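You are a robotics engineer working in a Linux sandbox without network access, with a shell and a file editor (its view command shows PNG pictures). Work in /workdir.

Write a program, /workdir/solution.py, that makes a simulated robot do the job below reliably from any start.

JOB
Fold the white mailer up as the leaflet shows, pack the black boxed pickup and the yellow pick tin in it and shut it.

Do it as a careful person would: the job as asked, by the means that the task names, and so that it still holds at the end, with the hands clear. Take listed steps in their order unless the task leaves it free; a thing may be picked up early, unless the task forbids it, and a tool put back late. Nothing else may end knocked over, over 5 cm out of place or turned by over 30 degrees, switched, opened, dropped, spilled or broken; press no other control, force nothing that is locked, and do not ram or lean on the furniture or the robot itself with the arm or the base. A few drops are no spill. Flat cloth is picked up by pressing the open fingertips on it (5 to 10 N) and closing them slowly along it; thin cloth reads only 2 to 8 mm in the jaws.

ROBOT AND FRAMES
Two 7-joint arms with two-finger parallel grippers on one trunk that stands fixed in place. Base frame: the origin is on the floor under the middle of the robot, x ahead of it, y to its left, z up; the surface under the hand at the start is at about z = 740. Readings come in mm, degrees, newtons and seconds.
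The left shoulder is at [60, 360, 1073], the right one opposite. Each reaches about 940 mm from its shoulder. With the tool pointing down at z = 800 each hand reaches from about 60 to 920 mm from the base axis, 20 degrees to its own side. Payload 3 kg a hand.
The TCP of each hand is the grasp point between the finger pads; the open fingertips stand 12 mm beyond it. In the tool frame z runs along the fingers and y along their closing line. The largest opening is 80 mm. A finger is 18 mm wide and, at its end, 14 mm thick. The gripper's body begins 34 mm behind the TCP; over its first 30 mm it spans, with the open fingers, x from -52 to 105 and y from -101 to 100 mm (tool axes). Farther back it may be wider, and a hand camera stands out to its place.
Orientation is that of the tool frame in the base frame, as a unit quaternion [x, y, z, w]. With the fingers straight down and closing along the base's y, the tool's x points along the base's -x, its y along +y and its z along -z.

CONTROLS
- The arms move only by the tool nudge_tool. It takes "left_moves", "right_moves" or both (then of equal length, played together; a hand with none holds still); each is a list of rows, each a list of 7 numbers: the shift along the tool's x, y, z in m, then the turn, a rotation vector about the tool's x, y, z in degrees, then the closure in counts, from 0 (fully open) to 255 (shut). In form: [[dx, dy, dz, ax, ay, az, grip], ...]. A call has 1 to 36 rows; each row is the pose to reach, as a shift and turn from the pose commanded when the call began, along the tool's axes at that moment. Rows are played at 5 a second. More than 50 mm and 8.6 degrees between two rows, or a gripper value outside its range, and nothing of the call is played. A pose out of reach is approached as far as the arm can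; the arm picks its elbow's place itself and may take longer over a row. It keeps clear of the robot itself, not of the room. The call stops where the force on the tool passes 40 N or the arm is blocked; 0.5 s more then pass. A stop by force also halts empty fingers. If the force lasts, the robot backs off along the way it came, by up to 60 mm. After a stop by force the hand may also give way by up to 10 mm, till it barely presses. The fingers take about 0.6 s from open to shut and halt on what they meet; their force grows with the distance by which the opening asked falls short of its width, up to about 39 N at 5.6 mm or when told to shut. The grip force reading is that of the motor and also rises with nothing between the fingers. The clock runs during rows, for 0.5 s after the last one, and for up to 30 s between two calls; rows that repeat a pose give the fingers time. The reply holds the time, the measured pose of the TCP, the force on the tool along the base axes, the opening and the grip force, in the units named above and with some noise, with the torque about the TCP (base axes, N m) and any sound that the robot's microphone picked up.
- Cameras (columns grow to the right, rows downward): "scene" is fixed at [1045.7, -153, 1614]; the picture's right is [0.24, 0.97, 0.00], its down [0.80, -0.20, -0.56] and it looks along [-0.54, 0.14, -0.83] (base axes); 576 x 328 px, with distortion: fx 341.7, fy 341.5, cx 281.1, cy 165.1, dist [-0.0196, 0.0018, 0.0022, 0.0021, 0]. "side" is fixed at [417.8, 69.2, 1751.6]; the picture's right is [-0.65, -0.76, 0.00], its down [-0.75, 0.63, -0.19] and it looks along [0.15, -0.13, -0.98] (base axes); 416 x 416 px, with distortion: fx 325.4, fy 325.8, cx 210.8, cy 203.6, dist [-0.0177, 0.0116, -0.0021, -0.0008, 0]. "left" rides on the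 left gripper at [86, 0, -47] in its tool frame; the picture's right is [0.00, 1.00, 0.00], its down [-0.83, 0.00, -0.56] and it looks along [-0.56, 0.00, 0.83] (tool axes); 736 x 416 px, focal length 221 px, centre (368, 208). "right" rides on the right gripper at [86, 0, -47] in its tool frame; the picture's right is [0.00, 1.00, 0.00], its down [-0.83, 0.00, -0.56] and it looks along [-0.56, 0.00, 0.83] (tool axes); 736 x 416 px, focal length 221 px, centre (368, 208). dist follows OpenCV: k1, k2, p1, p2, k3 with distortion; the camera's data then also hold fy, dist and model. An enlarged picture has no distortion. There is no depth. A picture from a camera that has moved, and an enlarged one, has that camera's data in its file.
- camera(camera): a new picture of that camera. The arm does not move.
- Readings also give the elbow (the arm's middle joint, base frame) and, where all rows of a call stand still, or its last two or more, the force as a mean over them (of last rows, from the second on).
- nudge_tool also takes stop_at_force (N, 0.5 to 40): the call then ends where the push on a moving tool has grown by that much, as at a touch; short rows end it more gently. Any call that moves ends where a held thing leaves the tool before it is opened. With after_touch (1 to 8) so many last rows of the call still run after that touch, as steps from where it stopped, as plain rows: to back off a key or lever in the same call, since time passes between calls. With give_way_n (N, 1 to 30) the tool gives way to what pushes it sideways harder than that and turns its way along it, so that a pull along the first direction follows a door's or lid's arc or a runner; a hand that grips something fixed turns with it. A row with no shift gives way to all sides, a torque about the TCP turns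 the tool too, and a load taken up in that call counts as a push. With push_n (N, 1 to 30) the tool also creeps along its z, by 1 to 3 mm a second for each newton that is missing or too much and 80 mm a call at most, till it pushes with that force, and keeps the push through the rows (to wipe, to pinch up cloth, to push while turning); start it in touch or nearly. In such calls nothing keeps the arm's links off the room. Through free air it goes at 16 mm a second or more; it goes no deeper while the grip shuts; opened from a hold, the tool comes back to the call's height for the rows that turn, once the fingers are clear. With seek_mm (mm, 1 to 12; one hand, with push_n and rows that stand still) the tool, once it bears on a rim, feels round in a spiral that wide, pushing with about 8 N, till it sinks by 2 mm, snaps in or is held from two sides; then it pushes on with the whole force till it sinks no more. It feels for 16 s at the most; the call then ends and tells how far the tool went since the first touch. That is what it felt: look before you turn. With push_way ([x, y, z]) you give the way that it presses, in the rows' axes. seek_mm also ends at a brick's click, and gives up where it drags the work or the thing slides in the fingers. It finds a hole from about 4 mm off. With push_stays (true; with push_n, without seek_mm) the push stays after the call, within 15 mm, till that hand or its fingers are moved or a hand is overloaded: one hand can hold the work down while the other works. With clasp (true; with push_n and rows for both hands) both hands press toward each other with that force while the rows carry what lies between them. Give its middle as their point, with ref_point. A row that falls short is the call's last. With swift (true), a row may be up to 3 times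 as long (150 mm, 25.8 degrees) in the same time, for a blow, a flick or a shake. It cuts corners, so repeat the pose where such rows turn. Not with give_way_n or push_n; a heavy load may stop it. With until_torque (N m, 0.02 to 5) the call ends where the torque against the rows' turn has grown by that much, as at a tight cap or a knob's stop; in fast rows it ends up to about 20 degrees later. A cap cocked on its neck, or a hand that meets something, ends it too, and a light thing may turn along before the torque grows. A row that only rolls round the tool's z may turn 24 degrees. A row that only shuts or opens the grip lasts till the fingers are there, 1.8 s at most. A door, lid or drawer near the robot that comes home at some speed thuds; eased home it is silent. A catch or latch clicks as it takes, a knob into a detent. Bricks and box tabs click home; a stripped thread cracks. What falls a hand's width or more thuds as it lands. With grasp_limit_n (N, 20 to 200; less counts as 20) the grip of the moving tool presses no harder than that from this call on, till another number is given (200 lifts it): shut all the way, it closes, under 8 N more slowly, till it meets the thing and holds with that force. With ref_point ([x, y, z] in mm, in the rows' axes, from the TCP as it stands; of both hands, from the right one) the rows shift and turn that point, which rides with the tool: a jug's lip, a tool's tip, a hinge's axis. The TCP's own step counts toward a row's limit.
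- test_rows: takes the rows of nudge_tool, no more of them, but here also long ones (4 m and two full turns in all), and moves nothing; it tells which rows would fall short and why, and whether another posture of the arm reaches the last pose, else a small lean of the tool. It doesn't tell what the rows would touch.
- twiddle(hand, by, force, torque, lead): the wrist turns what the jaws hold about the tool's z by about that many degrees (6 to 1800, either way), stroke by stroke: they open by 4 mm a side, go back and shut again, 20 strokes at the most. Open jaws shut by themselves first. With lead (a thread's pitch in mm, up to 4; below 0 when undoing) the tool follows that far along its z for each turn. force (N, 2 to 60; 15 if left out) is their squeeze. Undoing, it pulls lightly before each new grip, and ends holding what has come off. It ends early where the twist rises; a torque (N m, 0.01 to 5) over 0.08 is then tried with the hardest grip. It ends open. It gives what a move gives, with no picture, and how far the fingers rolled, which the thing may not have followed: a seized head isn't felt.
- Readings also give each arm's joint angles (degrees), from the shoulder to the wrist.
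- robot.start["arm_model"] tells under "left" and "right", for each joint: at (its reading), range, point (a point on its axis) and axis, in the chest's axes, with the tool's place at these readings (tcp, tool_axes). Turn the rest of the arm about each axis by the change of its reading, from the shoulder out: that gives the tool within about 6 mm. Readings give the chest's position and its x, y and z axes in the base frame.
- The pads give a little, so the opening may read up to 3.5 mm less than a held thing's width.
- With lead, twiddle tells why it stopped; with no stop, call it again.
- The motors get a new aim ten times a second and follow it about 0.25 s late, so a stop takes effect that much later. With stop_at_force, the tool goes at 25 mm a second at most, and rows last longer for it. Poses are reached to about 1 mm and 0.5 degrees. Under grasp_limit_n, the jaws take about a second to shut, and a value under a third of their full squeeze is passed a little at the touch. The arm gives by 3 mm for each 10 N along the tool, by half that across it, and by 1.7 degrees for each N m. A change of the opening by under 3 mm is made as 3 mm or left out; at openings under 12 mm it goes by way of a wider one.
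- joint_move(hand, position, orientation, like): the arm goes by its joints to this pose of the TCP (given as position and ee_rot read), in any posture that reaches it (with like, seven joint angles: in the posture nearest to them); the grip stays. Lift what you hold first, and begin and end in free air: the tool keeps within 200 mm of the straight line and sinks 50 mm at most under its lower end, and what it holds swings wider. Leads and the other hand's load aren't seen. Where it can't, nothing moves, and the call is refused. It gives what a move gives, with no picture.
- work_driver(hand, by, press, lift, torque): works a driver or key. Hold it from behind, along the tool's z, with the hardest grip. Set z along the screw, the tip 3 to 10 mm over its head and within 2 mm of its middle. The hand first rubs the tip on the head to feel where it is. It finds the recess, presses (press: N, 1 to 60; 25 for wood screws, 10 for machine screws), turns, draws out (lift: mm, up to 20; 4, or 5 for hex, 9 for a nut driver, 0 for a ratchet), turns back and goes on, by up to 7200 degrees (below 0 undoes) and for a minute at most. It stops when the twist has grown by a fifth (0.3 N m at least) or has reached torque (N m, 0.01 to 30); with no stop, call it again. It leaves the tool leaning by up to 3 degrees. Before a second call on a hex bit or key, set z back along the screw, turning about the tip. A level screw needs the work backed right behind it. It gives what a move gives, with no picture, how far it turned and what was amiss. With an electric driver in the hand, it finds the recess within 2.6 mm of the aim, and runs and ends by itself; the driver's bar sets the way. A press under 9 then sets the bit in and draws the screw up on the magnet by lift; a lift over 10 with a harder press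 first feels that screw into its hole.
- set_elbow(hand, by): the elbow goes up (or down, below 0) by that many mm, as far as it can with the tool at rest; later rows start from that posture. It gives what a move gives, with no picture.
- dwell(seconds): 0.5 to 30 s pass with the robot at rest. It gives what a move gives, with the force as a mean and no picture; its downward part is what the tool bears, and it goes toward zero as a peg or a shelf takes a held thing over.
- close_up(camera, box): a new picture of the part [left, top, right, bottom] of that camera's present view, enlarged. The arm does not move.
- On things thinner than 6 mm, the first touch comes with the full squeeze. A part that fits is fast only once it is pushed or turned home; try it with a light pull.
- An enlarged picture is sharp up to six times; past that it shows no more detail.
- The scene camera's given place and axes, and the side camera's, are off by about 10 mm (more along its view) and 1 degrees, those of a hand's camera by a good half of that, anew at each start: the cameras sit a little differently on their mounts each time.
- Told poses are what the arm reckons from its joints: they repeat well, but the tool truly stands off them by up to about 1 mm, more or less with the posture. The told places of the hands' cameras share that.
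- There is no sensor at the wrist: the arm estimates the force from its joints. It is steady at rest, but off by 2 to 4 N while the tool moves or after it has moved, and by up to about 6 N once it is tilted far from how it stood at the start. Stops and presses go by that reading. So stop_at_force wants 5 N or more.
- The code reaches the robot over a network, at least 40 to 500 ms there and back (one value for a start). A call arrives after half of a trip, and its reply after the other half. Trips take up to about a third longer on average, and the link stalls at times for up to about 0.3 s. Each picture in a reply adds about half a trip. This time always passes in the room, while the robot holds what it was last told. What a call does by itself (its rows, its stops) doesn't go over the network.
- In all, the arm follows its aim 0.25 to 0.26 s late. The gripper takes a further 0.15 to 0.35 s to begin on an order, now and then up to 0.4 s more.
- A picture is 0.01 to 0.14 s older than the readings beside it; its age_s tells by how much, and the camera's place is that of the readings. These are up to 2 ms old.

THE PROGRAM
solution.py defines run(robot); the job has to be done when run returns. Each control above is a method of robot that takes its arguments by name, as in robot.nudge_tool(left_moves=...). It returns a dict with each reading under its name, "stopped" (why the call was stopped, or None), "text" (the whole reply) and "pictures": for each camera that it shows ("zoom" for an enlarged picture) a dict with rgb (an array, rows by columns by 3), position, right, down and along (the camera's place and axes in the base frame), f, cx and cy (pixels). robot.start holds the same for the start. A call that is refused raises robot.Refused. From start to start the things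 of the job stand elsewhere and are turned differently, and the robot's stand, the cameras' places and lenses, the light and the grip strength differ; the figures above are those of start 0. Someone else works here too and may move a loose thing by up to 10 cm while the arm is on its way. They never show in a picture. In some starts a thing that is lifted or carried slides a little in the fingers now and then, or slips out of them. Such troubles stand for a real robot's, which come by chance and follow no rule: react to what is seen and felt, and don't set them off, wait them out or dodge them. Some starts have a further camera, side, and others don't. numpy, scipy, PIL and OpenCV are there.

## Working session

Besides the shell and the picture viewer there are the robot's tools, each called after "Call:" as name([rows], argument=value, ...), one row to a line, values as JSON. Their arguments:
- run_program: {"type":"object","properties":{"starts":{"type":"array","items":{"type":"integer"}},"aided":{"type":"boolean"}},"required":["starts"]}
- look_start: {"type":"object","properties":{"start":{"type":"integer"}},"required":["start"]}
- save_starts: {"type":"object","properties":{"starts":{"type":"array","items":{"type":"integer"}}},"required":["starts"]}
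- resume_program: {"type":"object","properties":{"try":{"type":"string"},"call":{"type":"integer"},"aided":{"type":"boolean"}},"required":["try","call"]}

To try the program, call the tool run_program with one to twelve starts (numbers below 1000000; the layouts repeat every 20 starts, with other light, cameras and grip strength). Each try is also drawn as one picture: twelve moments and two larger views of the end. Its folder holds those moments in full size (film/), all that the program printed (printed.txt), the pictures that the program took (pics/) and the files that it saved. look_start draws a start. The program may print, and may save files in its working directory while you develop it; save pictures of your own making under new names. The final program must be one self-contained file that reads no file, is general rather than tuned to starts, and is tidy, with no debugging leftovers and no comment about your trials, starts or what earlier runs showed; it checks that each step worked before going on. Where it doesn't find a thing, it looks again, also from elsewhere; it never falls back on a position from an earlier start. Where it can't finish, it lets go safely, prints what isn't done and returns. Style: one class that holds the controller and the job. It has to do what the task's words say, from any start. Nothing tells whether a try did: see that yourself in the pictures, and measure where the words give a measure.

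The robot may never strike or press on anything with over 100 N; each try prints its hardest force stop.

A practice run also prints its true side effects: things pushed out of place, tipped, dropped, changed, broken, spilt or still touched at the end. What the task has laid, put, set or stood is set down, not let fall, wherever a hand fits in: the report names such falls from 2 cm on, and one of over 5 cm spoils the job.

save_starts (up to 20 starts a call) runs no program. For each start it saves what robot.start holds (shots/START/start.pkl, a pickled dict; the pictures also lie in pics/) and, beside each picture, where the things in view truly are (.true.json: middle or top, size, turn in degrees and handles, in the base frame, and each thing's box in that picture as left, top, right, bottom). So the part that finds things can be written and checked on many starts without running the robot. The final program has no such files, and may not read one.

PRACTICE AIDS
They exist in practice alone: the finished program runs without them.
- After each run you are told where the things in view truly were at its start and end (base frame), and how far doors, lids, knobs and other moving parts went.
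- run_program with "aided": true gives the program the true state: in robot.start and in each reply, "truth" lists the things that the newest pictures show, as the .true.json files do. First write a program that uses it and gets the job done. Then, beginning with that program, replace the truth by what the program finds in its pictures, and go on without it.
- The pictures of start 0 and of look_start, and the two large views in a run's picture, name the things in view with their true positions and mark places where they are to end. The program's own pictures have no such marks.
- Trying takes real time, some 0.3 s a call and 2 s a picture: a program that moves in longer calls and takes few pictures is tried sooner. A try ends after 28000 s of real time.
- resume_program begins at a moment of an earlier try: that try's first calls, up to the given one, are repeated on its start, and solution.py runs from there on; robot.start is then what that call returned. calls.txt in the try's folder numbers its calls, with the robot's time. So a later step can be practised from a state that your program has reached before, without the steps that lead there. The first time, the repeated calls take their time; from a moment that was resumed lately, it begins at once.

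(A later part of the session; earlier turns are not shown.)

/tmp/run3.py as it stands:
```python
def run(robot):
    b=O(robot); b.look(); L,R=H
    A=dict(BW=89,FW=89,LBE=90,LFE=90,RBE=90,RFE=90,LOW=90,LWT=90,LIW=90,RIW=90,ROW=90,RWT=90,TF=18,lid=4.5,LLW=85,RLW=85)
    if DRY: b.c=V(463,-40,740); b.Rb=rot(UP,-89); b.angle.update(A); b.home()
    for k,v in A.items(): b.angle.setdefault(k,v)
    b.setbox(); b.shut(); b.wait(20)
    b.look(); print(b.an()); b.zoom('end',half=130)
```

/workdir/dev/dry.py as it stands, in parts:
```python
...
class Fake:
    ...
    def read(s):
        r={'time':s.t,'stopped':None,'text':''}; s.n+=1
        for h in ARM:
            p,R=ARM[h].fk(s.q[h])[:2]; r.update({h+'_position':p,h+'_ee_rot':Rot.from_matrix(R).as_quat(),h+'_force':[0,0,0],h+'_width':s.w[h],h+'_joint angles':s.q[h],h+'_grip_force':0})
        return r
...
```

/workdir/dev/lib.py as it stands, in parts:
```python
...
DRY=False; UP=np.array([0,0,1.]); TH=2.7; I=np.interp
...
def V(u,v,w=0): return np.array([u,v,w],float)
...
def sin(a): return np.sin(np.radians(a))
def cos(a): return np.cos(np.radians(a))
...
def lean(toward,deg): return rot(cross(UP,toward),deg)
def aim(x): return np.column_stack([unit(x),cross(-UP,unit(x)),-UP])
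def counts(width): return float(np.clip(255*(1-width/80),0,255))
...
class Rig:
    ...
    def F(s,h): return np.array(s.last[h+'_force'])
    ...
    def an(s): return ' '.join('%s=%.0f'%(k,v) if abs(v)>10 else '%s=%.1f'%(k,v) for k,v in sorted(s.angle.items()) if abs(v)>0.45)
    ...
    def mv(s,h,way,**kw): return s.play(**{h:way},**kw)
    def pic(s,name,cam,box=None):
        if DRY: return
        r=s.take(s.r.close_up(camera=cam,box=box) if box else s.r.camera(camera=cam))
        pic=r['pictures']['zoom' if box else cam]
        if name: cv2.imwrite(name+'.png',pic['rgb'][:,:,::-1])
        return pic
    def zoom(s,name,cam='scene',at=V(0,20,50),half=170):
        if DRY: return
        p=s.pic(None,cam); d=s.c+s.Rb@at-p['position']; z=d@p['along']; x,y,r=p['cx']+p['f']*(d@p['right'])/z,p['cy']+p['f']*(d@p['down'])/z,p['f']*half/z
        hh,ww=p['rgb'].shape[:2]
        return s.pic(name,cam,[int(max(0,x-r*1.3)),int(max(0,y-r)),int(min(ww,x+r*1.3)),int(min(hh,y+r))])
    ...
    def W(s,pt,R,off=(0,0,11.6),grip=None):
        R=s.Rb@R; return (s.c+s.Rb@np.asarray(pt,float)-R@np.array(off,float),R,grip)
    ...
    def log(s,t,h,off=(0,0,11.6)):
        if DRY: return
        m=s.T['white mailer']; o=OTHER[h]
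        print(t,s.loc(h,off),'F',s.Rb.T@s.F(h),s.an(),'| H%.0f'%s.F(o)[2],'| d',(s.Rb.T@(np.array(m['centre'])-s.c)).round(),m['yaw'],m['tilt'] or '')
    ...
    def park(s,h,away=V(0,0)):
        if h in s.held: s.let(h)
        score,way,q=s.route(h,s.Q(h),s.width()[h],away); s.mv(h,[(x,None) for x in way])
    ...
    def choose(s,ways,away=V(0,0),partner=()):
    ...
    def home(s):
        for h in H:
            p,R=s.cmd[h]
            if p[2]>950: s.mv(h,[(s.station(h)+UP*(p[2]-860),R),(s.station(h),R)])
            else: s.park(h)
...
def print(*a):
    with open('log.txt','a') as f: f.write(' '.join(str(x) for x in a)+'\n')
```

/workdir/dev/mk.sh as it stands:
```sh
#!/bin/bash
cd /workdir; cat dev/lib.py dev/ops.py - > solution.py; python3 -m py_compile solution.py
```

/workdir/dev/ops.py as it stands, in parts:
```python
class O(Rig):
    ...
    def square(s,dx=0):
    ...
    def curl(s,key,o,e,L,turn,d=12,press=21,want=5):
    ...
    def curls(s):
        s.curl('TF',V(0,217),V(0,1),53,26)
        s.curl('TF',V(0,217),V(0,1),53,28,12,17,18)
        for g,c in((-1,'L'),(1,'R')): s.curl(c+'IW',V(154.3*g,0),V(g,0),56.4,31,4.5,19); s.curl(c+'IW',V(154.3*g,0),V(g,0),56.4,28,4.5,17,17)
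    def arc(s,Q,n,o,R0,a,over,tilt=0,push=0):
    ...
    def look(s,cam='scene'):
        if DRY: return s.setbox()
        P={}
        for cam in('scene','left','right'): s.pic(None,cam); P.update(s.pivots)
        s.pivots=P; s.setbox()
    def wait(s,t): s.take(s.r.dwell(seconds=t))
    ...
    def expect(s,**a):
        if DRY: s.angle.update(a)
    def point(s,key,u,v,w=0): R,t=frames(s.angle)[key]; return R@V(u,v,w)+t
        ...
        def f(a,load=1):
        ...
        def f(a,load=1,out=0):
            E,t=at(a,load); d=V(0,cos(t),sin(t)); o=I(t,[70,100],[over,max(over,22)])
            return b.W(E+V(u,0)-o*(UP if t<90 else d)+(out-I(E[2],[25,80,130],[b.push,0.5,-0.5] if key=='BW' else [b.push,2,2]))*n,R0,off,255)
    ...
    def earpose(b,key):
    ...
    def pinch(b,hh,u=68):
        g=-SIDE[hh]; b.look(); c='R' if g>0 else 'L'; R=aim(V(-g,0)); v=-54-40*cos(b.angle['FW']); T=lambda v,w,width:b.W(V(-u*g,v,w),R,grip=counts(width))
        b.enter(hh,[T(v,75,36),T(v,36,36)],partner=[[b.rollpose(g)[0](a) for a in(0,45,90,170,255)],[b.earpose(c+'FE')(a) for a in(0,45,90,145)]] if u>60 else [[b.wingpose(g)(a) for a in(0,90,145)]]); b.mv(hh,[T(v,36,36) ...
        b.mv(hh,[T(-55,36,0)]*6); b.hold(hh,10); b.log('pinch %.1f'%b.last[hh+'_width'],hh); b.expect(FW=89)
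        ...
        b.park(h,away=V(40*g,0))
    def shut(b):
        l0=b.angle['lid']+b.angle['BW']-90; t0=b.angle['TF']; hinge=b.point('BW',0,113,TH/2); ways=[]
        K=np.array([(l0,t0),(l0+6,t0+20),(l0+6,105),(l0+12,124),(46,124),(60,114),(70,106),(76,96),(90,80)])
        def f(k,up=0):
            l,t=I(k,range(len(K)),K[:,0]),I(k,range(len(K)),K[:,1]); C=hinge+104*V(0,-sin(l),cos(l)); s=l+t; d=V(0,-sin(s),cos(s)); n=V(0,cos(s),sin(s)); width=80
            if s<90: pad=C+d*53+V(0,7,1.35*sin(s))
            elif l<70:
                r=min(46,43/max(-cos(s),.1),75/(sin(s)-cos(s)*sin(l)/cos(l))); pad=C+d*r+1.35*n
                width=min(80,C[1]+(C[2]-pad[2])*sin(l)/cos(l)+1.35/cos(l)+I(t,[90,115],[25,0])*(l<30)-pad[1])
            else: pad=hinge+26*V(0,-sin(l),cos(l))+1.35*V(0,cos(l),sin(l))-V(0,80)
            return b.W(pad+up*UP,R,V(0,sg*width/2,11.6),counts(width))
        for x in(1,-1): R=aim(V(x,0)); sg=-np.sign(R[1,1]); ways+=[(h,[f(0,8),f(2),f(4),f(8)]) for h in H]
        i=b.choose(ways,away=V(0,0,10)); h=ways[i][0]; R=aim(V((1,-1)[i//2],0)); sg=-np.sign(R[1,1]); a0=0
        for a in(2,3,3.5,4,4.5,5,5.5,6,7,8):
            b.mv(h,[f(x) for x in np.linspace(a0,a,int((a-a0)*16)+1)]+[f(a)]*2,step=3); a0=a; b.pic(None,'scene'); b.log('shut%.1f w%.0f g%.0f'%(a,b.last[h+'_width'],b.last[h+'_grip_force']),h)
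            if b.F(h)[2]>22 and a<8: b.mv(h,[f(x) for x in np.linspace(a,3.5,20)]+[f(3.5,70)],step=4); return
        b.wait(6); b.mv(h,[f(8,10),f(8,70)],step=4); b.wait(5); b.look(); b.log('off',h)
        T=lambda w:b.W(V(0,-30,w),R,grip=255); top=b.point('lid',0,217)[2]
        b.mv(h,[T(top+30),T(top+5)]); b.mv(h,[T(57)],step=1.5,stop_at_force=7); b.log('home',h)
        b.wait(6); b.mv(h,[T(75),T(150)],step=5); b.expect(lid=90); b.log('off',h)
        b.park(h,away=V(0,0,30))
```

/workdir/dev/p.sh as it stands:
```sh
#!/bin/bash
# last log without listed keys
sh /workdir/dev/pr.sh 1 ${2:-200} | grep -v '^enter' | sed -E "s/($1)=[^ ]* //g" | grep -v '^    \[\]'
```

Call:
resume_program(try="084_start6", call=436, aided=true)

```text
start 6: the program ran to its end; ended at 1111 s after 44 calls; force stops 1, the hardest at 46 N; side effects: none; picture: runs/087_start6/film.png
truly, at the start (base frame, mm): white mailer middle [446.0, -60.0, 741.0], turned -70.0 degrees; black boxed pickup middle [505.0, 352.0, 749.0], turned -18.0 degrees; white mailer inside top [450.0, -59.0, 743.0], turned -70.0 degrees; yellow pick tin middle [467.0, -352.0, 748.0], turned -100.0 degrees; white mailer right inner wall middle [510.0, -232.0, 741.0], turned to 0.0 degrees (shut 90.0, open 0.0); white mailer right wall top middle [498.0, -202.0, 741.0], turned to 0.0 degrees (shut 90.0, open 0.0); white mailer left lid wing middle [568.0, 89.0, 741.0], turned to 0.0 degrees (shut 90.0, open 0.0); white mailer right outer wall middle [487.0, -171.0, 741.0], turned to -0.0 degrees (shut 90.0, open 0.0); white mailer right back ear middle [561.0, -134.0, 741.0], turned to 0.0 degrees (shut 90.0, open 0.0); white mailer left back ear middle [486.0, 70.0, 741.0], turned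 to 0.0 degrees (shut 90.0, open 0.0); white mailer right front ear middle [407.0, -191.0, 741.0], turned to -0.0 degrees (shut 90.0, open 0.0); white mailer lid middle [602.0, -3.0, 741.0], turned to -0.0 degrees (shut 90.0, open 0.0); white mailer tuck flap middle [675.0, 24.0, 741.0], turned to -0.0 degrees (shut 90.0, open 0.0); white mailer right lid wing middle [636.0, -96.0, 741.0], turned to 0.0 degrees (shut 90.0, open 0.0); white mailer back wall middle [525.0, -31.0, 741.0], turned to -0.0 degrees (shut 90.0, open 0.0); white mailer left outer wall middle [406.0, 50.0, 741.0], turned to -0.0 degrees (shut 90.0, open 0.0)
truly, at the end (base frame, mm): white mailer middle [505.0, -43.0, 741.0], turned -88.0 degrees; black boxed pickup middle [501.0, -13.0, 752.0], turned 2.0 degrees; white mailer right wall top middle [507.0, -128.0, 801.0], turned to 87.3 degrees (shut 90.0, open 0.0); white mailer left wall top middle [502.0, 42.0, 801.0], turned to 88.6 degrees (shut 90.0, open 0.0); white mailer right lid wing middle [504.0, -121.0, 815.0], turned to 88.0 degrees (shut 90.0, open 0.0); white mailer right outer wall middle [507.0, -132.0, 771.0], turned to 89.5 degrees (shut 90.0, open 0.0); white mailer left lid wing middle [500.0, 34.0, 815.0], turned to 88.0 degrees (shut 90.0, open 0.0); white mailer left outer wall middle [502.0, 45.0, 771.0], turned to 89.5 degrees (shut 90.0, open 0.0); white mailer lid middle [515.0, -43.0, 832.0], turned to 52.4 degrees (shut 90.0, open 0.0); white mailer back wall middle [558.0, -42.0, 771.0], turned to 91.2 degrees (shut 90.0, open 0.0); white mailer tuck flap middle [452.0, -45.0, 848.0], turned to 70.4 degrees (shut 90.0, open 0.0); white mailer front wall middle [451.0, -45.0, 771.0], turned to 90.5 degrees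 (shut 90.0, open 0.0); mailer leaflet middle [832.0, -53.0, 873.0], turned -85.0 degrees; green t-shirt middle [966.0, -397.0, 774.0], its own corners (two of the hem, then the upper outer ends) [[897.0, -397.0, 742.0], [954.0, -398.0, 741.0], [994.0, -491.0, 741.0], [907.0, -315.0, 745.0]], the middle of its top edge [1057.0, -403.0, 741.0], 21% lying open; napkin middle [982.0, 362.0, 758.0], its own corners [[1006.0, 471.0, 741.0], [962.0, 389.0, 742.0], [946.0, 230.0, 741.0], [1034.0, 338.0, 741.0]], 26% lying open
truly, parts that move: white mailer right inner wall turns from 90 (shut) to 0 (open) degrees: 0 at the start, 0 to 111.2 on the way, 92 at the end; white mailer right wall top turns from 90 (shut) to 0 (open) degrees: 0 at the start, 0 to 88.6 on the way, 87.3 at the end; white mailer left lid wing turns from 90 (shut) to 0 (open) degrees: 0 at the start, 0 to 144 on the way, 88 at the end; white mailer right outer wall turns from 90 (shut) to 0 (open) degrees: -0 at the start, -0 to 90.5 on the way, 89.5 at the end; white mailer right back ear turns from 90 (shut) to 0 (open) degrees: 0 at the start, 0 to 90.1 on the way, 89.5 at the end; white mailer left back ear turns from 90 (shut) to 0 (open) degrees: 0 at the start, 0 to 89.5 on the way, 89.5 at the end; white mailer right front ear turns from 90 (shut) to 0 (open) degrees: -0 at the start, -0 to 90.1 on the way, 89.5 at the end; white mailer lid turns from 90 (shut) to 0 (open) degrees: -0 at the start, -0 to 82.6 on the way, 52.4 at the end
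```

```bash
cd /workdir; sh dev/p.sh 'L[FB]E|[LR]OW|[LR]WT|[LR]IW|R[FB]E' 230; cat dev/pr.sh
```

```text
== /workdir/runs/087_start6
shut2.0 w57 g0 [ -0.3  24.3 147. ] F [-0.6 -1.1  3.7] BW=90 FW=90 LLW=85 RLW=87 TF=101 lid=9.2 | H-0 | d [-0.  5.  1.] -88.0 
shut3.0 w41 g1 [ -0.2  18.3 129.3] F [-0.4 -2.3  4.3] BW=91 FW=90 LLW=85 RLW=87 TF=120 lid=15 | H-0 | d [-0.  5.  1.] -88.0 
shut3.5 w46 g2 [ -0.3   5.1 112.1] F [-0.1 -1.   5.7] BW=91 FW=90 LLW=85 RLW=87 TF=120 lid=29 | H0 | d [-0.  5.  1.] -88.0 
shut4.0 w55 g3 [-0.1 -1.2 92.7] F [-0.2 -0.4  7.5] BW=91 FW=90 LLW=88 RLW=88 TF=120 lid=43 | H0 | d [-0.  5.  1.] -88.0 
shut4.5 w67 g1 [-0.2 -2.3 83.1] F [ 0.2 -2.1  7.9] BW=91 FW=90 LLW=88 RLW=88 TF=115 lid=48 | H-0 | d [-0.  6.  1.] -88.0 
shut5.0 w76 g1 [-0.5 -1.4 75.6] F [-1.6 -1.8 10.6] BW=91 FW=90 LLW=88 RLW=88 TF=111 lid=52 | H-0 | d [-0.  6.  1.] -88.0 
shut5.5 w77 g3 [-0.5 -2.3 74.5] F [-2.7  1.7  9.6] BW=91 FW=90 LLW=88 RLW=88 TF=109 lid=55 | H-0 | d [-0.  6.  1.] -88.0 
shut6.0 w80 g0 [-0.8 -8.6 73.1] F [-0.7 -0.2  5.5] BW=91 FW=90 LLW=88 RLW=88 TF=101 lid=60 | H-0 | d [-0.  4.  1.] -88.0 
shut7.0 w80 g1 [-0.9 -8.7 72.7] F [-0.1  2.2 11.9] BW=91 FW=90 LLW=88 RLW=88 TF=101 lid=60 | H-0 | d [-0.  4.  1.] -88.0 
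shut8.0 w80 g0 [-0.9 -8.8 72.5] F [ 3.2 -2.2 25.6] BW=91 FW=90 LLW=88 RLW=88 TF=101 lid=60 | H-0 | d [-0.  4.  1.] -88.0 
off [  0.4 -14.3 131.5] F [-0.2 -1.9 -0.8] BW=91 FW=90 LLW=87 RLW=87 TF=70 lid=35 | H0 | d [ 0. -0.  1.] -88.0 
home [ -0.3 -30.5  57.7] F [-0.4 -1.7  2.4] BW=91 FW=90 LLW=89 RLW=89 TF=71 lid=83 | H0 | d [-2. 41.  1.] -88.0 
off [  0.2 -30.3 150.3] F [-1.  -0.5 -0.4] BW=91 FW=90 LLW=88 RLW=88 TF=70 lid=52 | H0 | d [-2. 43.  1.] -88.0 
BW=91 FW=90 LLW=88 RLW=88 TF=70 lid=52
#!/bin/bash
# usage: pr.sh [n runs] [width]
for d in $(ls -d /workdir/runs/* | tail -${1:-1}); do echo "== $d"; cut -c1-${2:-200} $d/log.txt; done
```

View /workdir/runs/087_start6/film.png

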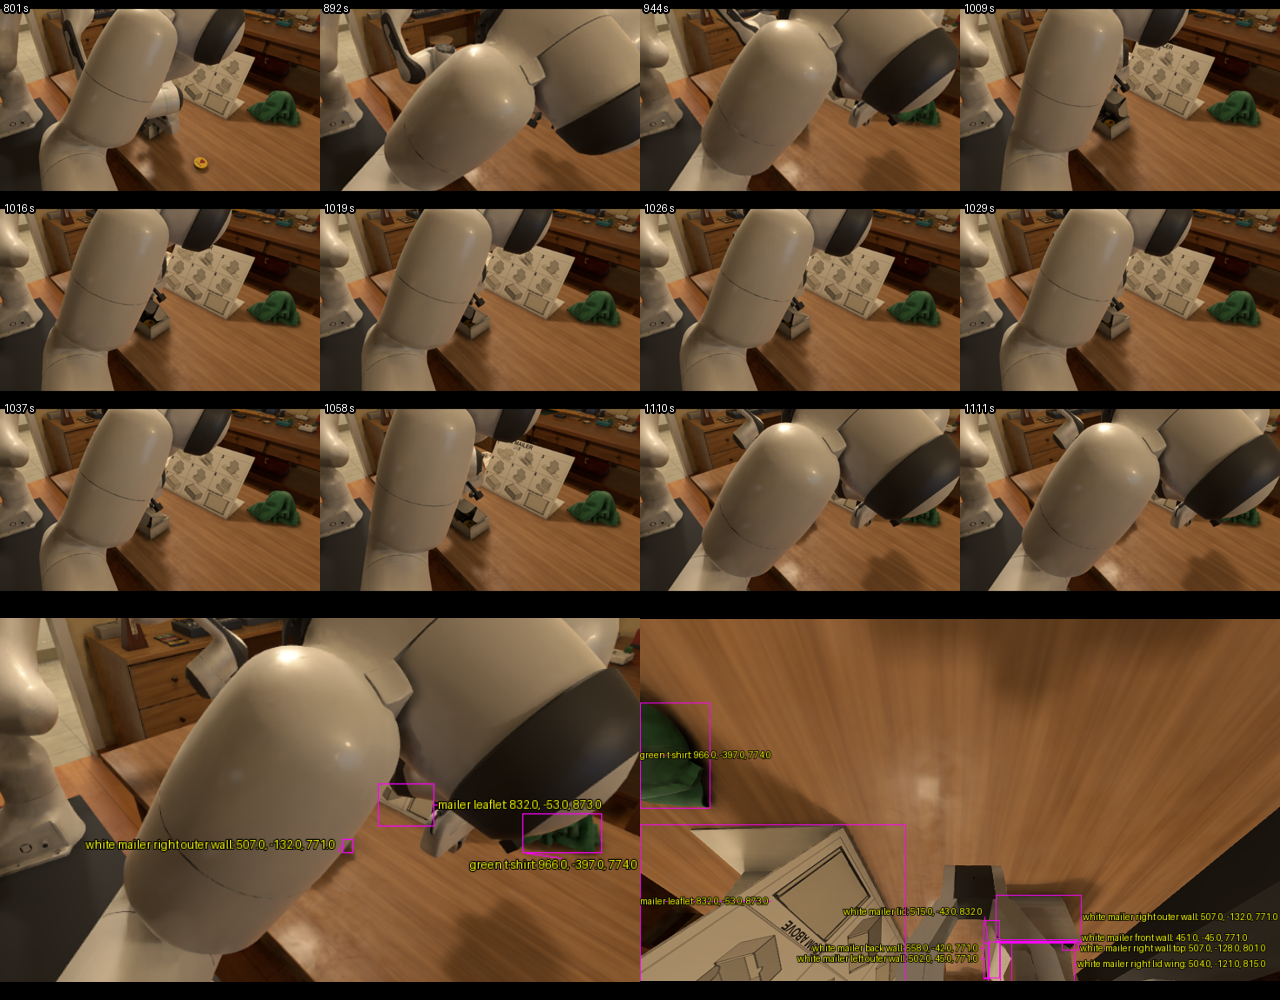

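```bash
cd /workdir
python3 - <<'E'
s=open('dev/ops.py').read()
i=s.index('    def shut(b):')
s=s[:i]+'''    def shut(b):
        l0=b.angle['lid']+b.angle['BW']-90; t0=b.angle['TF']; ways=[]; a,r=26,28
        def spots(l,t,r):
            C=b.point('BW',0,113,TH/2)+104*V(0,-sin(l),cos(l)); s=l+t
            return C+a*V(0,sin(l),-cos(l))+1.35*V(0,cos(l),sin(l)),C+r*V(0,-sin(s),cos(s))+1.35*V(0,cos(s),sin(s))
        T=lambda pt,tilt,width,side:b.W(pt,lean(V(0,-1),tilt)@R,V(0,side*sg*width/2,11.6),counts(width))
        def first(k,up=0):
            l,t=I(k,[0,.25,1],[l0,l0+6,l0+6]),I(k,[0,1],[t0,104-l0]); return T(spots(l,t,53)[1]+V(0,7,up-2.5*max(0,k-.8)/.2),0,70,1)
        def wedge(l,t):
            P,Q=spots(l,t,r); d=P-Q; return P,Q,np.degrees(np.arctan2(d[2],d[1])),np.linalg.norm(d)
        def second(k,up=0):
            l,t=I(k,range(7),[l0,l0+6,l0+10,l0+14,65,67,90]),I(k,range(5),[55,88,105,120,116]); P,Q,tilt,width=wedge(l,t)
            if k<3: return T(Q+V(0,0,up+14*max(0,cos(l+t-12))),I(k,[0,3],[-12,wedge(l0+14,120)[2]]),I(k,[0,1,2,3],[60,50,36,wedge(l0+14,120)[3]]),1)
            if k>4: tilt=I(k,[4,4.5,5,6],[tilt,25,12,4]); width=I(k,[4,4.5,5,6],[width,42,52,56])
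            return T(P+up*UP,tilt,width,-1)
        for x in(1,-1): R=aim(V(x,0)); sg=-np.sign(R[1,1]); ways+=[(h,[first(0,8),first(1),second(3),second(4),second(6)]) for h in H]
        i=b.choose(ways,away=V(0,0,10)); h=ways[i][0]; R=aim(V((1,-1)[i//2],0)); sg=-np.sign(R[1,1]); k0=0
        st=lambda t:(b.pic(None,'scene'),b.log(t+' w%.0f g%.0f'%(b.last[h+'_width'],b.last[h+'_grip_force']),h))
        b.mv(h,[first(k) for k in np.linspace(0,1,25)]+[first(1)]*2,step=4); b.wait(5); st('first')
        b.mv(h,[first(k,5) for k in np.linspace(1,.3,10)]+[second(0,15)]); st('off')
        for k in(1,2,3,3.5,4,4.5,5,6):
            b.mv(h,[second(x) for x in np.linspace(k0,k,int((k-k0)*(24 if 3<k<=4 else 12))+1)]+[second(k)]*2,step=4); k0=k; st('shut%.1f'%k)
            if b.F(h)[2]>22 and k<6: b.mv(h,[second(x) for x in np.linspace(k,3,20)]+[second(0,30)],step=4); return
        b.mv(h,[second(6,-3)]*2,step=1.5); b.wait(8); st('home'); b.mv(h,[second(6,10),second(6,70)],step=4); b.wait(5); b.look(); b.log('off',h)
        b.expect(lid=90); b.park(h,away=V(0,0,30))
'''
open('dev/ops.py','w').write(s)
E
sh dev/mk.sh < /tmp/run3.py; Q=clear N=99 python3 dev/dry.py 6 | tail
```

```text
6 t=59 calls=22 
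   BW=89 FW=89 LBE=90 LFE=90 LIW=90 LLW=85 LOW=90 LWT=90 RBE=90 RFE=90 RIW=90 RLW=85 ROW=90 RWT=90 TF=18 lid=90 1
```

Call:
resume_program(try="084_start6", call=436, aided=true)

```text
start 6: the program ran to its end; ended at 1072 s after 30 calls; force stops 0; side effects: none; picture: runs/088_start6/film.png
truly, at the start (base frame, mm): white mailer middle [446.0, -60.0, 741.0], turned -70.0 degrees; black boxed pickup middle [505.0, 352.0, 749.0], turned -18.0 degrees; white mailer inside top [450.0, -59.0, 743.0], turned -70.0 degrees; yellow pick tin middle [467.0, -352.0, 748.0], turned -100.0 degrees; white mailer right inner wall middle [510.0, -232.0, 741.0], turned to 0.0 degrees (shut 90.0, open 0.0); white mailer right wall top middle [498.0, -202.0, 741.0], turned to 0.0 degrees (shut 90.0, open 0.0); white mailer left lid wing middle [568.0, 89.0, 741.0], turned to 0.0 degrees (shut 90.0, open 0.0); white mailer right outer wall middle [487.0, -171.0, 741.0], turned to -0.0 degrees (shut 90.0, open 0.0); white mailer right back ear middle [561.0, -134.0, 741.0], turned to 0.0 degrees (shut 90.0, open 0.0); white mailer left back ear middle [486.0, 70.0, 741.0], turned to 0.0 degrees (shut 90.0, open 0.0); white mailer right front ear middle [407.0, -191.0, 741.0], turned to -0.0 degrees (shut 90.0, open 0.0); white mailer lid middle [602.0, -3.0, 741.0], turned to -0.0 degrees (shut 90.0, open 0.0); white mailer tuck flap middle [675.0, 24.0, 741.0], turned to -0.0 degrees (shut 90.0, open 0.0); white mailer right lid wing middle [636.0, -96.0, 741.0], turned to 0.0 degrees (shut 90.0, open 0.0); white mailer back wall middle [525.0, -31.0, 741.0], turned to -0.0 degrees (shut 90.0, open 0.0); white mailer left outer wall middle [406.0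, 50.0, 741.0], turned to -0.0 degrees (shut 90.0, open 0.0)
truly, at the end (base frame, mm): white mailer middle [490.0, -45.0, 741.0], turned -88.0 degrees; black boxed pickup middle [487.0, -15.0, 752.0], turned 3.0 degrees; white mailer inside top [494.0, -45.0, 743.0], turned -88.0 degrees; yellow pick tin middle [483.0, -72.0, 751.0], turned -97.0 degrees; white mailer tuck flap middle [459.0, -46.0, 882.0], turned to 67.2 degrees (shut 90.0, open 0.0); white mailer lid middle [513.0, -44.0, 844.0], turned to 33.9 degrees (shut 90.0, open 0.0); white mailer left lid wing middle [492.0, 33.0, 832.0], turned to 86.1 degrees (shut 90.0, open 0.0); white mailer right lid wing middle [499.0, -123.0, 832.0], turned to 87.1 degrees (shut 90.0, open 0.0); white mailer left wall top middle [486.0, 40.0, 801.0], turned to 88.6 degrees (shut 90.0, open 0.0); white mailer right wall top middle [493.0, -130.0, 801.0], turned to 87.3 degrees (shut 90.0, open 0.0); white mailer back wall middle [543.0, -43.0, 771.0], turned to 90.5 degrees (shut 90.0, open 0.0); white mailer front wall middle [436.0, -47.0, 771.0], turned to 90.6 degrees (shut 90.0, open 0.0); white mailer left inner wall middle [486.0, 36.0, 772.0], turned to 90.7 degrees (shut 90.0, open 0.0); white mailer right inner wall middle [493.0, -127.0, 772.0], turned to 92.0 degrees (shut 90.0, open 0.0); white mailer left outer wall middle [486.0, 43.0, 771.0], turned to 89.5 degrees (shut 90.0, open 0.0); white mailer right outer wall middle [493.0, -134.0, 771.0], turned to 89.5 degrees (shut 90.0, open 0.0)
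truly, parts that move: white mailer right inner wall turns from 90 (shut) to 0 (open) degrees: 0 at the start, 0 to 92 on the way, 92 at the end; white mailer right wall top turns from 90 (shut) to 0 (open) degrees: 0 at the start, 0 to 87.3 on the way, 87.3 at the end; white mailer left lid wing turns from 90 (shut) to 0 (open) degrees: 0 at the start, 0 to 88.3 on the way, 86.1 at the end; white mailer right outer wall turns from 90 (shut) to 0 (open) degrees: -0 at the start, -0 to 89.5 on the way, 89.5 at the end; white mailer right back ear turns from 90 (shut) to 0 (open) degrees: 0 at the start, 0 to 0 on the way, 0 at the end; white mailer left back ear turns from 90 (shut) to 0 (open) degrees: 0 at the start, 0 to 0 on the way, 0 at the end; white mailer right front ear turns from 90 (shut) to 0 (open) degrees: -0 at the start, -0 to -0 on the way, -0 at the end; white mailer lid turns from 90 (shut) to 0 (open) degrees: -0 at the start, -0 to 63 on the way, 33.9 at the end
```

```bash
cd /workdir; sh dev/p.sh 'L[FB]E|[LR]OW|[LR]WT|[LR]IW|R[FB]E' 230
```

```text
== /workdir/runs/088_start6
first w70 g1 [  0.3  30.3 144.8] F [ 0.9 -2.   2.4] BW=90 FW=90 LLW=85 RLW=87 TF=104 lid=9.8 | H1 | d [-0.  3.  1.] -88.0 
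off w59 g0 [ -0.1  56.6 199. ] F [-0.3 -1.2 -1.1] BW=90 FW=90 LLW=85 RLW=87 TF=60 lid=5.3 | H0 | d [-0.  3.  1.] -88.0 
shut1.0 w51 g0 [ -0.2  35.  158.9] F [-0.1 -1.4  3.4] BW=90 FW=90 LLW=85 RLW=87 TF=81 lid=7.8 | H-0 | d [-0.  3.  1.] -88.0 
shut2.0 w35 g1 [  0.2  23.9 147.9] F [-1.8 -1.8  2.9] BW=90 FW=90 LLW=85 RLW=87 TF=100 lid=11 | H0 | d [-0.  3.  1.] -88.0 
left-tool stopped in row 15 (right hand)
shut3.0 w28 g3 [  0.1  18.5 140.1] F [ 2.9 -1.2  6. ] BW=91 FW=90 LLW=85 RLW=87 TF=115 lid=15 | H0 | d [-0.  3.  1.] -88.0 
shut3.5 w29 g3 [ -0.4 -12.7 117.3] F [ 1.  -2.7  3.2] BW=91 FW=90 LLW=88 RLW=88 TF=113 lid=42 | H0 | d [-0.  3.  1.] -89.0 
shut4.0 w33 g15 [ -0.2 -28.3  93.1] F [ 1.1  2.8 23.8] BW=91 FW=91 LLW=88 RLW=88 TF=102 lid=60 | H0 | d [0. 7. 3.] -89.0 1
left-tool stopped in row 8 (right hand):
BW=90 FW=91 LLW=86 RLW=87 TF=67 lid=34
```

```bash
cd /workdir; python3 - <<'E'
s=open('dev/ops.py').read()
s=s.replace("ways=[]; a,r=26,28","ways=[]; a,r=30,30")
s=s.replace("[l0,l0+6,l0+10,l0+14,65,67,90]),I(k,range(5),[55,88,105,120,116])","[l0,l0+6,l0+10,l0+16,66,69,90]),I(k,range(5),[55,90,110,134,134])")
s=s.replace("wedge(l0+14,120)","wedge(l0+16,134)").replace("[60,50,36,","[60,52,37,").replace("[tilt,25,12,4]","[tilt,24,12,4]").replace("[width,42,52,56]","[width,36,52,58]")
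open('dev/ops.py','w').write(s)
E
sh dev/mk.sh < /tmp/run3.py; Q=clear N=99 python3 dev/dry.py 6 | tail
```

```text
6 t=59 calls=22 
   BW=89 FW=89 LBE=90 LFE=90 LIW=90 LLW=85 LOW=90 LWT=90 RBE=90 RFE=90 RIW=90 RLW=85 ROW=90 RWT=90 TF=18 lid=90 1
```

Call:
resume_program(try="084_start6", call=436, aided=true)

```text
start 6: the program ran to its end; ended at 1090 s after 42 calls; force stops 0; side effects: none; picture: runs/089_start6/film.png
truly, at the start (base frame, mm): white mailer middle [446.0, -60.0, 741.0], turned -70.0 degrees; black boxed pickup middle [505.0, 352.0, 749.0], turned -18.0 degrees; white mailer inside top [450.0, -59.0, 743.0], turned -70.0 degrees; yellow pick tin middle [467.0, -352.0, 748.0], turned -100.0 degrees; white mailer right inner wall middle [510.0, -232.0, 741.0], turned to 0.0 degrees (shut 90.0, open 0.0); white mailer right wall top middle [498.0, -202.0, 741.0], turned to 0.0 degrees (shut 90.0, open 0.0); white mailer left lid wing middle [568.0, 89.0, 741.0], turned to 0.0 degrees (shut 90.0, open 0.0); white mailer right outer wall middle [487.0, -171.0, 741.0], turned to -0.0 degrees (shut 90.0, open 0.0); white mailer right back ear middle [561.0, -134.0, 741.0], turned to 0.0 degrees (shut 90.0, open 0.0); white mailer left back ear middle [486.0, 70.0, 741.0], turned to 0.0 degrees (shut 90.0, open 0.0); white mailer right front ear middle [407.0, -191.0, 741.0], turned to -0.0 degrees (shut 90.0, open 0.0); white mailer lid middle [602.0, -3.0, 741.0], turned to -0.0 degrees (shut 90.0, open 0.0); white mailer tuck flap middle [675.0, 24.0, 741.0], turned to -0.0 degrees (shut 90.0, open 0.0); white mailer right lid wing middle [636.0, -96.0, 741.0], turned to 0.0 degrees (shut 90.0, open 0.0); white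 mailer back wall middle [525.0, -31.0, 741.0], turned to -0.0 degrees (shut 90.0, open 0.0); white mailer left outer wall middle [406.0, 50.0, 741.0], turned to -0.0 degrees (shut 90.0, open 0.0)
truly, at the end (base frame, mm): white mailer middle [455.0, -47.0, 741.0], turned -90.0 degrees; black boxed pickup middle [458.0, -18.0, 752.0], turned 0.0 degrees; white mailer inside top [459.0, -47.0, 743.0], turned -90.0 degrees; yellow pick tin middle [451.0, -71.0, 751.0], turned -99.0 degrees; white mailer right wall top middle [455.0, -132.0, 801.0], turned to 87.3 degrees (shut 90.0, open 0.0); white mailer right outer wall middle [456.0, -135.0, 771.0], turned to 89.5 degrees (shut 90.0, open 0.0); white mailer left wall top middle [455.0, 39.0, 801.0], turned to 88.6 degrees (shut 90.0, open 0.0); white mailer right lid wing middle [456.0, -124.0, 778.0], turned to 88.9 degrees (shut 90.0, open 0.0); white mailer left outer wall middle [455.0, 42.0, 771.0], turned to 89.5 degrees (shut 90.0, open 0.0); white mailer left inner wall middle [455.0, 35.0, 772.0], turned to 90.7 degrees (shut 90.0, open 0.0); white mailer left lid wing middle [455.0, 31.0, 778.0], turned to 88.9 degrees (shut 90.0, open 0.0); white mailer back wall middle [508.0, -46.0, 771.0], turned to 91.2 degrees (shut 90.0, open 0.0); white mailer lid middle [455.0, -47.0, 800.0], turned to 89.8 degrees (shut 90.0, open 0.0); mailer leaflet middle [832.0, -53.0, 873.0], turned -85.0 degrees; white mailer tuck flap middle [404.0, -47.0, 773.0], turned to 89.8 degrees (shut 90.0, open 0.0); white mailer front wall middle [401.0, -47.0, 771.0], turned to 89.2 degrees (shut 90.0, open 0.0)
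truly, parts that move: white mailer right inner wall turns from 90 (shut) to 0 (open) degrees: 0 at the start, 0 to 92 on the way, 92 at the end; white mailer right wall top turns from 90 (shut) to 0 (open) degrees: 0 at the start, 0 to 87.3 on the way, 87.3 at the end; white mailer left lid wing turns from 90 (shut) to 0 (open) degrees: 0 at the start, 0 to 88.9 on the way, 88.9 at the end; white mailer right outer wall turns from 90 (shut) to 0 (open) degrees: -0 at the start, -0 to 89.5 on the way, 89.5 at the end; white mailer right back ear turns from 90 (shut) to 0 (open) degrees: 0 at the start, 0 to 0 on the way, 0 at the end; white mailer left back ear turns from 90 (shut) to 0 (open) degrees: 0 at the start, 0 to 0 on the way, 0 at the end; white mailer right front ear turns from 90 (shut) to 0 (open) degrees: -0 at the start, -0 to 89.5 on the way, 89.5 at the end; white mailer lid turns from 90 (shut) to 0 (open) degrees: -0 at the start, -0 to 89.8 on the way, 89.8 at the end
```

```bash
cd /workdir; sh dev/p.sh 'L[FB]E|[LR]OW|[LR]WT|[LR]IW|R[FB]E' 230
```

```text
== /workdir/runs/089_start6
first w70 g1 [ -0.1  30.4 144.8] F [ 0.  -2.7  2.9] BW=90 FW=90 LLW=85 RLW=87 TF=105 lid=8.9 | H1 | d [1. 1. 1.] -89.0 
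off w59 g0 [  0.2  54.2 200. ] F [ 0.1 -1.  -1. ] BW=90 FW=90 LLW=85 RLW=87 TF=61 lid=5.5 | H1 | d [1. 1. 1.] -89.0 
shut1.0 w54 g0 [ -0.2  34.5 158. ] F [-0.  -1.5  2.7] BW=90 FW=90 LLW=85 RLW=87 TF=84 lid=8.2 | H2 | d [1. 1. 1.] -89.0 
shut2.0 w38 g0 [  0.1  24.1 146. ] F [-1.3 -1.5  2.8] BW=90 FW=90 LLW=85 RLW=87 TF=105 lid=11 | H1 | d [1. 2. 1.] -89.0 
left-tool stopped in row 15 (right hand)
shut3.0 w26 g3 [ -0.   17.9 134.1] F [-0.  -1.2  5.4] BW=91 FW=90 LLW=85 RLW=87 TF=131 lid=16 | H1 | d [ 1. -0.  1.] -89.0 
shut3.5 w26 g4 [ -0.4  -9.  112.4] F [-1.4 -0.7  4.3] BW=91 FW=90 LLW=88 RLW=88 TF=132 lid=41 | H2 | d [ 1. -0.  1.] -89.0 
shut4.0 w26 g3 [ -0.3 -23.9  83.2] F [-1.3 -1.5  3.3] BW=91 FW=90 LLW=88 RLW=88 TF=130 lid=65 | H2 | d [1. 2. 1.] -89.0 
shut4.5 w36 g0 [ -0.2 -31.7  82.4] F [-2.3  1.5  3. ] BW=91 FW=90 LLW=88 RLW=88 TF=105 lid=67 | H2 | d [1. 1. 1.] -89.0 
shut5.0 w52 g0 [ -0.3 -41.4  82.4] F [-1.   0.8  0.4] BW=91 FW=90 LLW=88 RLW=88 TF=104 lid=67 | H1 | d [ 1. -3.  1.] -90.0 
shut6.0 w58 g0 [ -0.5 -50.2  60. ] F [-0.6 -0.5  1.3] BW=91 FW=89 LLW=89 RLW=89 TF=92 lid=87 | H1 | d [ 2. -4.  1.] -90.0 
home w58 g0 [ -0.4 -50.3  57.1] F [-1.2  0.4  2.3] BW=91 FW=89 LLW=89 RLW=89 TF=90 lid=90 | H1 | d [ 2. -4.  1.] -90.0 
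off [ -0.7 -46.9 129. ] F [-1.2 -1.3  0. ] BW=91 FW=89 LLW=89 RLW=89 TF=90 lid=90 | H0 | d [ 0. -0.  1.] -90.0 
BW=91 FW=89 LLW=89 RLW=89 TF=90 lid=90
```

```bash
cd /workdir
sed -n '/^def run/,$p' runs/079_start6/solution.py; cut -c1-150 runs/079_start6/log.txt | grep -v '^enter' | head -24; grep -n 'joint_move' runs/079_start6/calls.txt | cut -c1-60 | head -20; cat /tmp/run2.py
```

```text
def run(robot):
    b=O(robot); b.look(); b.home(); b.square(-22); b.look(); b.curls(); L,R=H
    def ear(k): b.look(); b.ear(k)
    for f,x in((b.front1,L),(b.side_hold,L),(b.back2,L),(b.park,L),(b.shift,465),(b.side_hold,L),(b.front2,L),(ear,'RBE'),(b.park,L),(b.pinch,L),(ear,'RFE'),(b.unpinch,L),(b.hold2,R),(ear,'LBE'),(b.park,R),(b.pinch,R),(ear,'LFE'),(b.roll,R),(b.unpinch,R),(b.pinch,L),(b.roll,L),(b.unpinch,L)): print('#',f.__name__,x,b.last['time']); f(x)
    b.look(); print(b.an()); b.zoom('end',half=130)
square [396.8 -20.  740. ] [54. 56. 64. 75. 83. 90. 95.] near 306 far 718
drag [170.9   2.    1.7] F [2.7 3.8 7.9]  | H10 | d [6. 3. 2.] -89.0 
curl TF g11 dw0.9 F21 top TF=31 g4 stops 0 rest 14.9
left-tool stopped in row 10 (right hand)
curl TF g18 dw1.8 F18 top TF=41 g2 stops 0 rest 20.2
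curl LIW g10 dw1.2 F18 top LIW=28 LWT=5.9 TF=20 g8 stops 0 rest 12.4
curl LIW g14 dw0.0 F18 top LIW=36 LWT=1.9 TF=20 g12 stops 0 rest 17.7
curl RIW g14 dw0.3 F25 top LIW=18 LWT=1.2 RIW=30 RWT=2.0 TF=20 g12 stops 0 rest 14.4
curl RIW g18 dw0.6 F16 top LIW=18 LWT=1.2 RIW=44 TF=20 g18 stops 0 rest 22.2
# front1 left 263.9
press [-35.1 -71.8   3.4] F [-1.5 -2.9 12.8] LIW=18 LWT=1.2 RIW=22 TF=20 | H-2 | d [-0. -0.  2.] -88.0 
in [ 30.7 266.3   3.2] F [-0.6  3.8  0.7] LIW=18 LWT=1.2 RIW=22 TF=22 | H13 | d [-0. -0.  2.] -88.0 
arc25 [ 30.2 176.  191.6] F [-1.3  0.7 -1.9] BW=14 FW=21 LIW=18 LOW=1.3 LWT=1.1 RIW=22 TF=29 lid=13 | H13 | d [-0. -4. 21.] -88.0 21
arc48 [ 30.2  84.8 261. ] F [ 0.7  0.8 -1.1] BW=15 FW=44 LIW=18 LOW=1.6 LWT=1.1 RIW=22 TF=26 lid=11 | H13 | d [  0. -15.  40.] -88.0 44
arc16 [ 29.7 247.   99.6] F [-0.6 -0.1  0.4] BW=2.9 FW=14 LIW=18 LOW=2.6 LWT=1.1 RIW=22 ROW=1.7 TF=22 lid=1.4 | H12 | d [-0. -1. 15.] -88.0 14
# side_hold left 318.2
press [-188.1   -0.2    3.6] F [-0.6 -4.  15.8] BW=1.4 FW=18 LIW=6.4 LOW=-1.8 LWT=-5.1 RIW=22 ROW=0.6 TF=20 | H-1 | d [1. 0. 3.] -100.0 1
# back2 left 329.3
in [-29.  265.4   2.8] F [-0.3  2.6 -0.9] BW=0.6 FW=18 LIW=6.1 LOW=-1.6 LWT=-5.1 RIW=22 ROW=0.6 TF=25 | H17 | d [ 1. -1.  2.] -100.0 1
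arc26 [-30.1 210.6 118.4] F [-0.1  0.3 -0.7] BW=22 FW=18 LIW=5.7 LOW=-1.1 LWT=-4.7 RIW=22 ROW=0.6 TF=33 lid=15 | H16 | d [ 1. -1.  3.] -100.0 
arc138 [ -30.3 -109.6   97.6] F [ 0.9 -1.4  0.3] BW=136 FW=18 LBE=-1.5 LIW=4.3 LOW=0.5 LWT=-4.7 RIW=22 ROW=0.6 TF=24 lid=16 | H16 | d [ 1. -2.  2.] -1
slid [-29.9   3.   53.5] F [-0.1 -0.5  0.4] BW=134 FW=18 LBE=-1.4 LIW=4.3 LOW=0.5 LWT=-4.8 RBE=-1.4 RIW=22 ROW=0.6 TF=20 lid=7.4 | H16 | d [1. 0. 2.] 
over142 [-29.9  -1.5  47.7] F [0.9 1.1 3.7] BW=139 FW=18 LBE=-5.8 LIW=4.3 LOW=0.5 LWT=-4.8 RBE=-5.7 RIW=22 ROW=0.6 TF=20 lid=9.9 | H16 | d [1. 0. 2.] 
over146 [-29.9  -4.3  43.7] F [1.1 3.2 4.4] BW=142 FW=18 LBE=-12 LIW=4.3 LOW=0.5 LWT=-4.8 RBE=-12 RIW=22 ROW=0.6 TF=20 lid=13 | H16 | d [1. 0. 2.] -10
6:6 9.5 s joint_move
9:9 21.5 s joint_move
19:19 44.2 s joint_move
35:35 79.4 s joint_move
52:52 115.3 s joint_move
68:68 150.5 s joint_move
84:84 189.9 s joint_move
100:100 227.3 s joint_move
119:119 269.3 s joint_move
123:123 278.7 s joint_move
138:138 321.9 s joint_move
142:142 330.4 s joint_move
163:163 396.3 s joint_move
166:166 405.2 s joint_move
176:176 427.5 s joint_move
180:180 438.8 s joint_move
191:191 474.8 s joint_move
203:203 508.0 s joint_move
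211:211 521.5 s joint_move
224:224 557.9 s joint_move
def run(robot):
    b=O(robot); b.look(); L,R=H; b.held={L}; h=R; g=1
    for k,v in dict(BW=88,FW=89,LBE=90,LFE=90,RBE=90,RFE=90,LOW=90,LWT=90,LIW=90,RIW=90,ROW=90,RWT=70,TF=20,lid=4.5).items(): b.angle.setdefault(k,v)
    Q=aim(V(0,-1)); T=lambda width,w,u=85:b.W(V(g*u,-3,w),Q,grip=counts(width)); b.soft=True
    st=lambda t:b.log(t+' w%.1f g%.0f'%(b.last[h+'_width'],b.last[h+'_grip_force']),h); z=lambda:b.loc(h)[2]
    for attempt in range(4):
        b.mv(h,[T(20,z()-4)]+[T(8.5,z()-4)]*6,step=1.5); st('pinch')
        b.mv(h,[T(8.5,z()-8)]*3,step=1.5); st('down')
        b.mv(h,[T(8.5,z()-3)]*2+[T(22,z()-3)]*4+[T(22,z()-9)]*3,step=1.5); st('press')
        if b.clicks>=2: break
    else: return
    b.mv(h,[T(22,z()-9)]*3,step=1.5); st('press'); b.soft=False
    b.mv(h,[T(22,18),T(22,80)],step=10); b.park(h)
    for f,*x in((b.unpinch,L),(b.look,),(b.pack,R,'yellow pick tin',49,16,V(24,-3)),(b.pack,L,'black boxed pickup',40,18,V(-28,3)),(b.pinch,L,30),(b.wing,R),(b.unpinch,L),(b.pinch,R,30),(b.wing,L),(b.unpinch,R),(b.look,),(b.tuck,),(b.look,),(b.shut,)): print('#',f.__name__,x,b.last['time']); f(*x)
    b.look(); print(b.an()); b.zoom('end',half=130)
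```

```bash
cd /workdir; cat dev/dry.py; python3 - <<'E'
s=open('dev/ops.py').read()
s=s.replace("""for g,c in((-1,'L'),(1,'R')): s.curl(c+'IW',V(154.3*g,0),V(g,0),56.4,31,4.5,19); s.curl(c+'IW',V(154.3*g,0),V(g,0),56.4,28,4.5,17,17)""","""s.flaps()
    def flaps(s):
        for g,c in((-1,'L'),(1,'R')): s.curl(c+'WT',V(147.3*g,0),V(g,0),63.4,31,5.5,19); s.curl(c+'WT',V(147.3*g,0),V(g,0),63.4,28,5.5,17,14)""")
s=s.replace("[b.earpose(c+'FE')(a) for a in(0,45,90,145)]] if u>60","[b.earpose(c+'FE')(a) for a in(0,45,90,145)],[b.earpose(c+'BE')(a) for a in(0,45,90,145)]] if u>60")
open('dev/ops.py','w').write(s)
E
cat > /tmp/run4.py <<'E'
def run(robot):
    b=O(robot); b.look(); L,R=H
    if DRY: b.home(); b.square(-22); b.angle['TF']=20
    b.flaps()
    def ear(k): b.look(); b.ear(k)
    for f,x in((b.front1,L),(b.side_hold,L),(b.back2,L),(b.park,L),(b.shift,465),(b.side_hold,L),(b.front2,L),(b.park,L),(b.pinch,L),(ear,'RBE'),(ear,'RFE'),(b.unpinch,L),(b.pinch,R),(ear,'LBE'),(ear,'LFE'),(b.roll,R),(b.unpinch,R),(b.pinch,L),(b.roll,L),(b.unpinch,L)): print('#',f.__name__,x,b.last['time']); f(x)
    b.look(); print(b.an()); b.zoom('end',half=130)
E
sh dev/mk.sh < /tmp/run4.py; Q=clear N=99 python3 dev/dry.py 6 | cut -c1-170 | grep -v '^   #'
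```

```text
"fake robot: python3 dev/dry.py [starts]; runs solution.py kinematically"
import sys,os,pickle,json,glob,numpy as np
os.chdir('/workdir'); G={}; exec(open('solution.py').read(),G); G['DRY']=True; Rot=G['Rot']; ARM=G['ARM']
class Fake:
    dry=True
    def __init__(s,n):
        d=pickle.load(open(f'shots/{n}/start.pkl','rb')); s.q={h:np.array(d[h+'_joint angles']) for h in ARM}; s.w={h:80 for h in ARM}; s.t=0; s.n=0
        s.cmd={h:ARM[h].fk(s.q[h])[:2] for h in ARM}
        s.start={**s.read(),'truth':[t for f in glob.glob(f'shots/{n}/pics/*.true.json') for t in json.load(open(f))['things']]}
    def read(s):
        r={'time':s.t,'stopped':None,'text':''}; s.n+=1
        for h in ARM:
            p,R=ARM[h].fk(s.q[h])[:2]; r.update({h+'_position':p,h+'_ee_rot':Rot.from_matrix(R).as_quat(),h+'_force':[0,0,0],h+'_width':s.w[h],h+'_joint angles':s.q[h],h+'_grip_force':0})
        return r
    def nudge_tool(s,**kw):
        for h in ARM:
            p0,R0=s.cmd[h]
            for r in kw.get(h+'_moves',[]):
                s.cmd[h]=(p0+R0@np.array(r[:3])*1000,R0@Rot.from_rotvec(r[3:6],degrees=True).as_matrix()); s.q[h]=ARM[h].step(s.q[h],*s.cmd[h]); s.w[h]=80*(1-r[6]/255); s.t+=.2
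        s.t+=.7; return s.read()
    def joint_move(s,hand,position,orientation,like):
        s.cmd[hand]=(np.array(position),Rot.from_quat(orientation).as_matrix()); s.q[hand]=ARM[hand].step(np.array(like),*s.cmd[hand]); s.t+=4; return s.read()
    def dwell(s,seconds): return s.read()
for n in map(int,sys.argv[1:] or range(20)):
    out=[]; G['print']=lambda *a:out.append(' '.join(str(x) for x in a)); f=Fake(n)
    try: G['run'](f)
    except RuntimeError as e: out.append('FAIL %s'%e)
    if 'Q' in os.environ: out=[x for x in out if (x+' x').split()[0].isupper() or 'mark -' in x or x.startswith(os.environ['Q'])]
    print(n,'t=%.0f calls=%d'%(f.t,f.n),*['\n   '+x[:150] for x in out[:int(os.environ.get('N',8))]],len(out))
6 t=600 calls=209 
   BW=87 FW=22 LWT=22 RWT=22 TF=20 lid=6.0 
   clear RBE 0:7RLW 1:10RFE 20:8RLW 45:7RLW 70:-2RLW 90:-3lid 120:3lid 145:-1lid 
   TIGHT hands -32 forearm 92 joints 18 ('right', array([28.8, 21.2, 45.7])) 
   TIGHT hands -32 forearm 92 joints 18 ('right', array([73.8, 16.3, 46.1])) 
   ROUTE right 1 [73.8 16.3 46.1] 
   clear RFE 0:14FW 1:14FW 20:14FW 45:14FW 70:17RFE 90:15RBE 120:12TF 145:16TF 
   clear LBE 0:7LLW 1:10LFE 20:8LLW 45:7LLW 70:-2LLW 90:-3lid 120:3lid 145:-1lid 
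   TIGHT hands -20 forearm 89 joints 25 ('left', array([-28.8,  21.2,  45.7])) 
   TIGHT hands -18 forearm 90 joints 33 ('left', array([-73.8,  16.3,  46.1])) 
   ROUTE left 2 [-73.8  16.3  46.1] 
   clear LFE 0:14FW 1:14FW 20:14FW 45:14FW 70:17LFE 90:15LBE 120:12TF 145:16TF 
   clear roll 0:21LIW 45:5TF 90:1TF 130:-3TF 170:-7TF 210:-6TF 255:2LIW 
   ROUTE left 2 [-85.1  -3.2  91.5] 
   clear roll 0:21RIW 45:5TF 90:1TF 130:-3TF 170:-7TF 210:-6TF 255:2RIW 
   ROUTE right 3 [85.  -3.  91.6] 
   BW=87 FW=89 LBE=86 LFE=86 LIW=90 LOW=90 LWT=90 RBE=86 RFE=86 RIW=90 ROW=90 RWT=90 TF=20 lid=6.0 16
```

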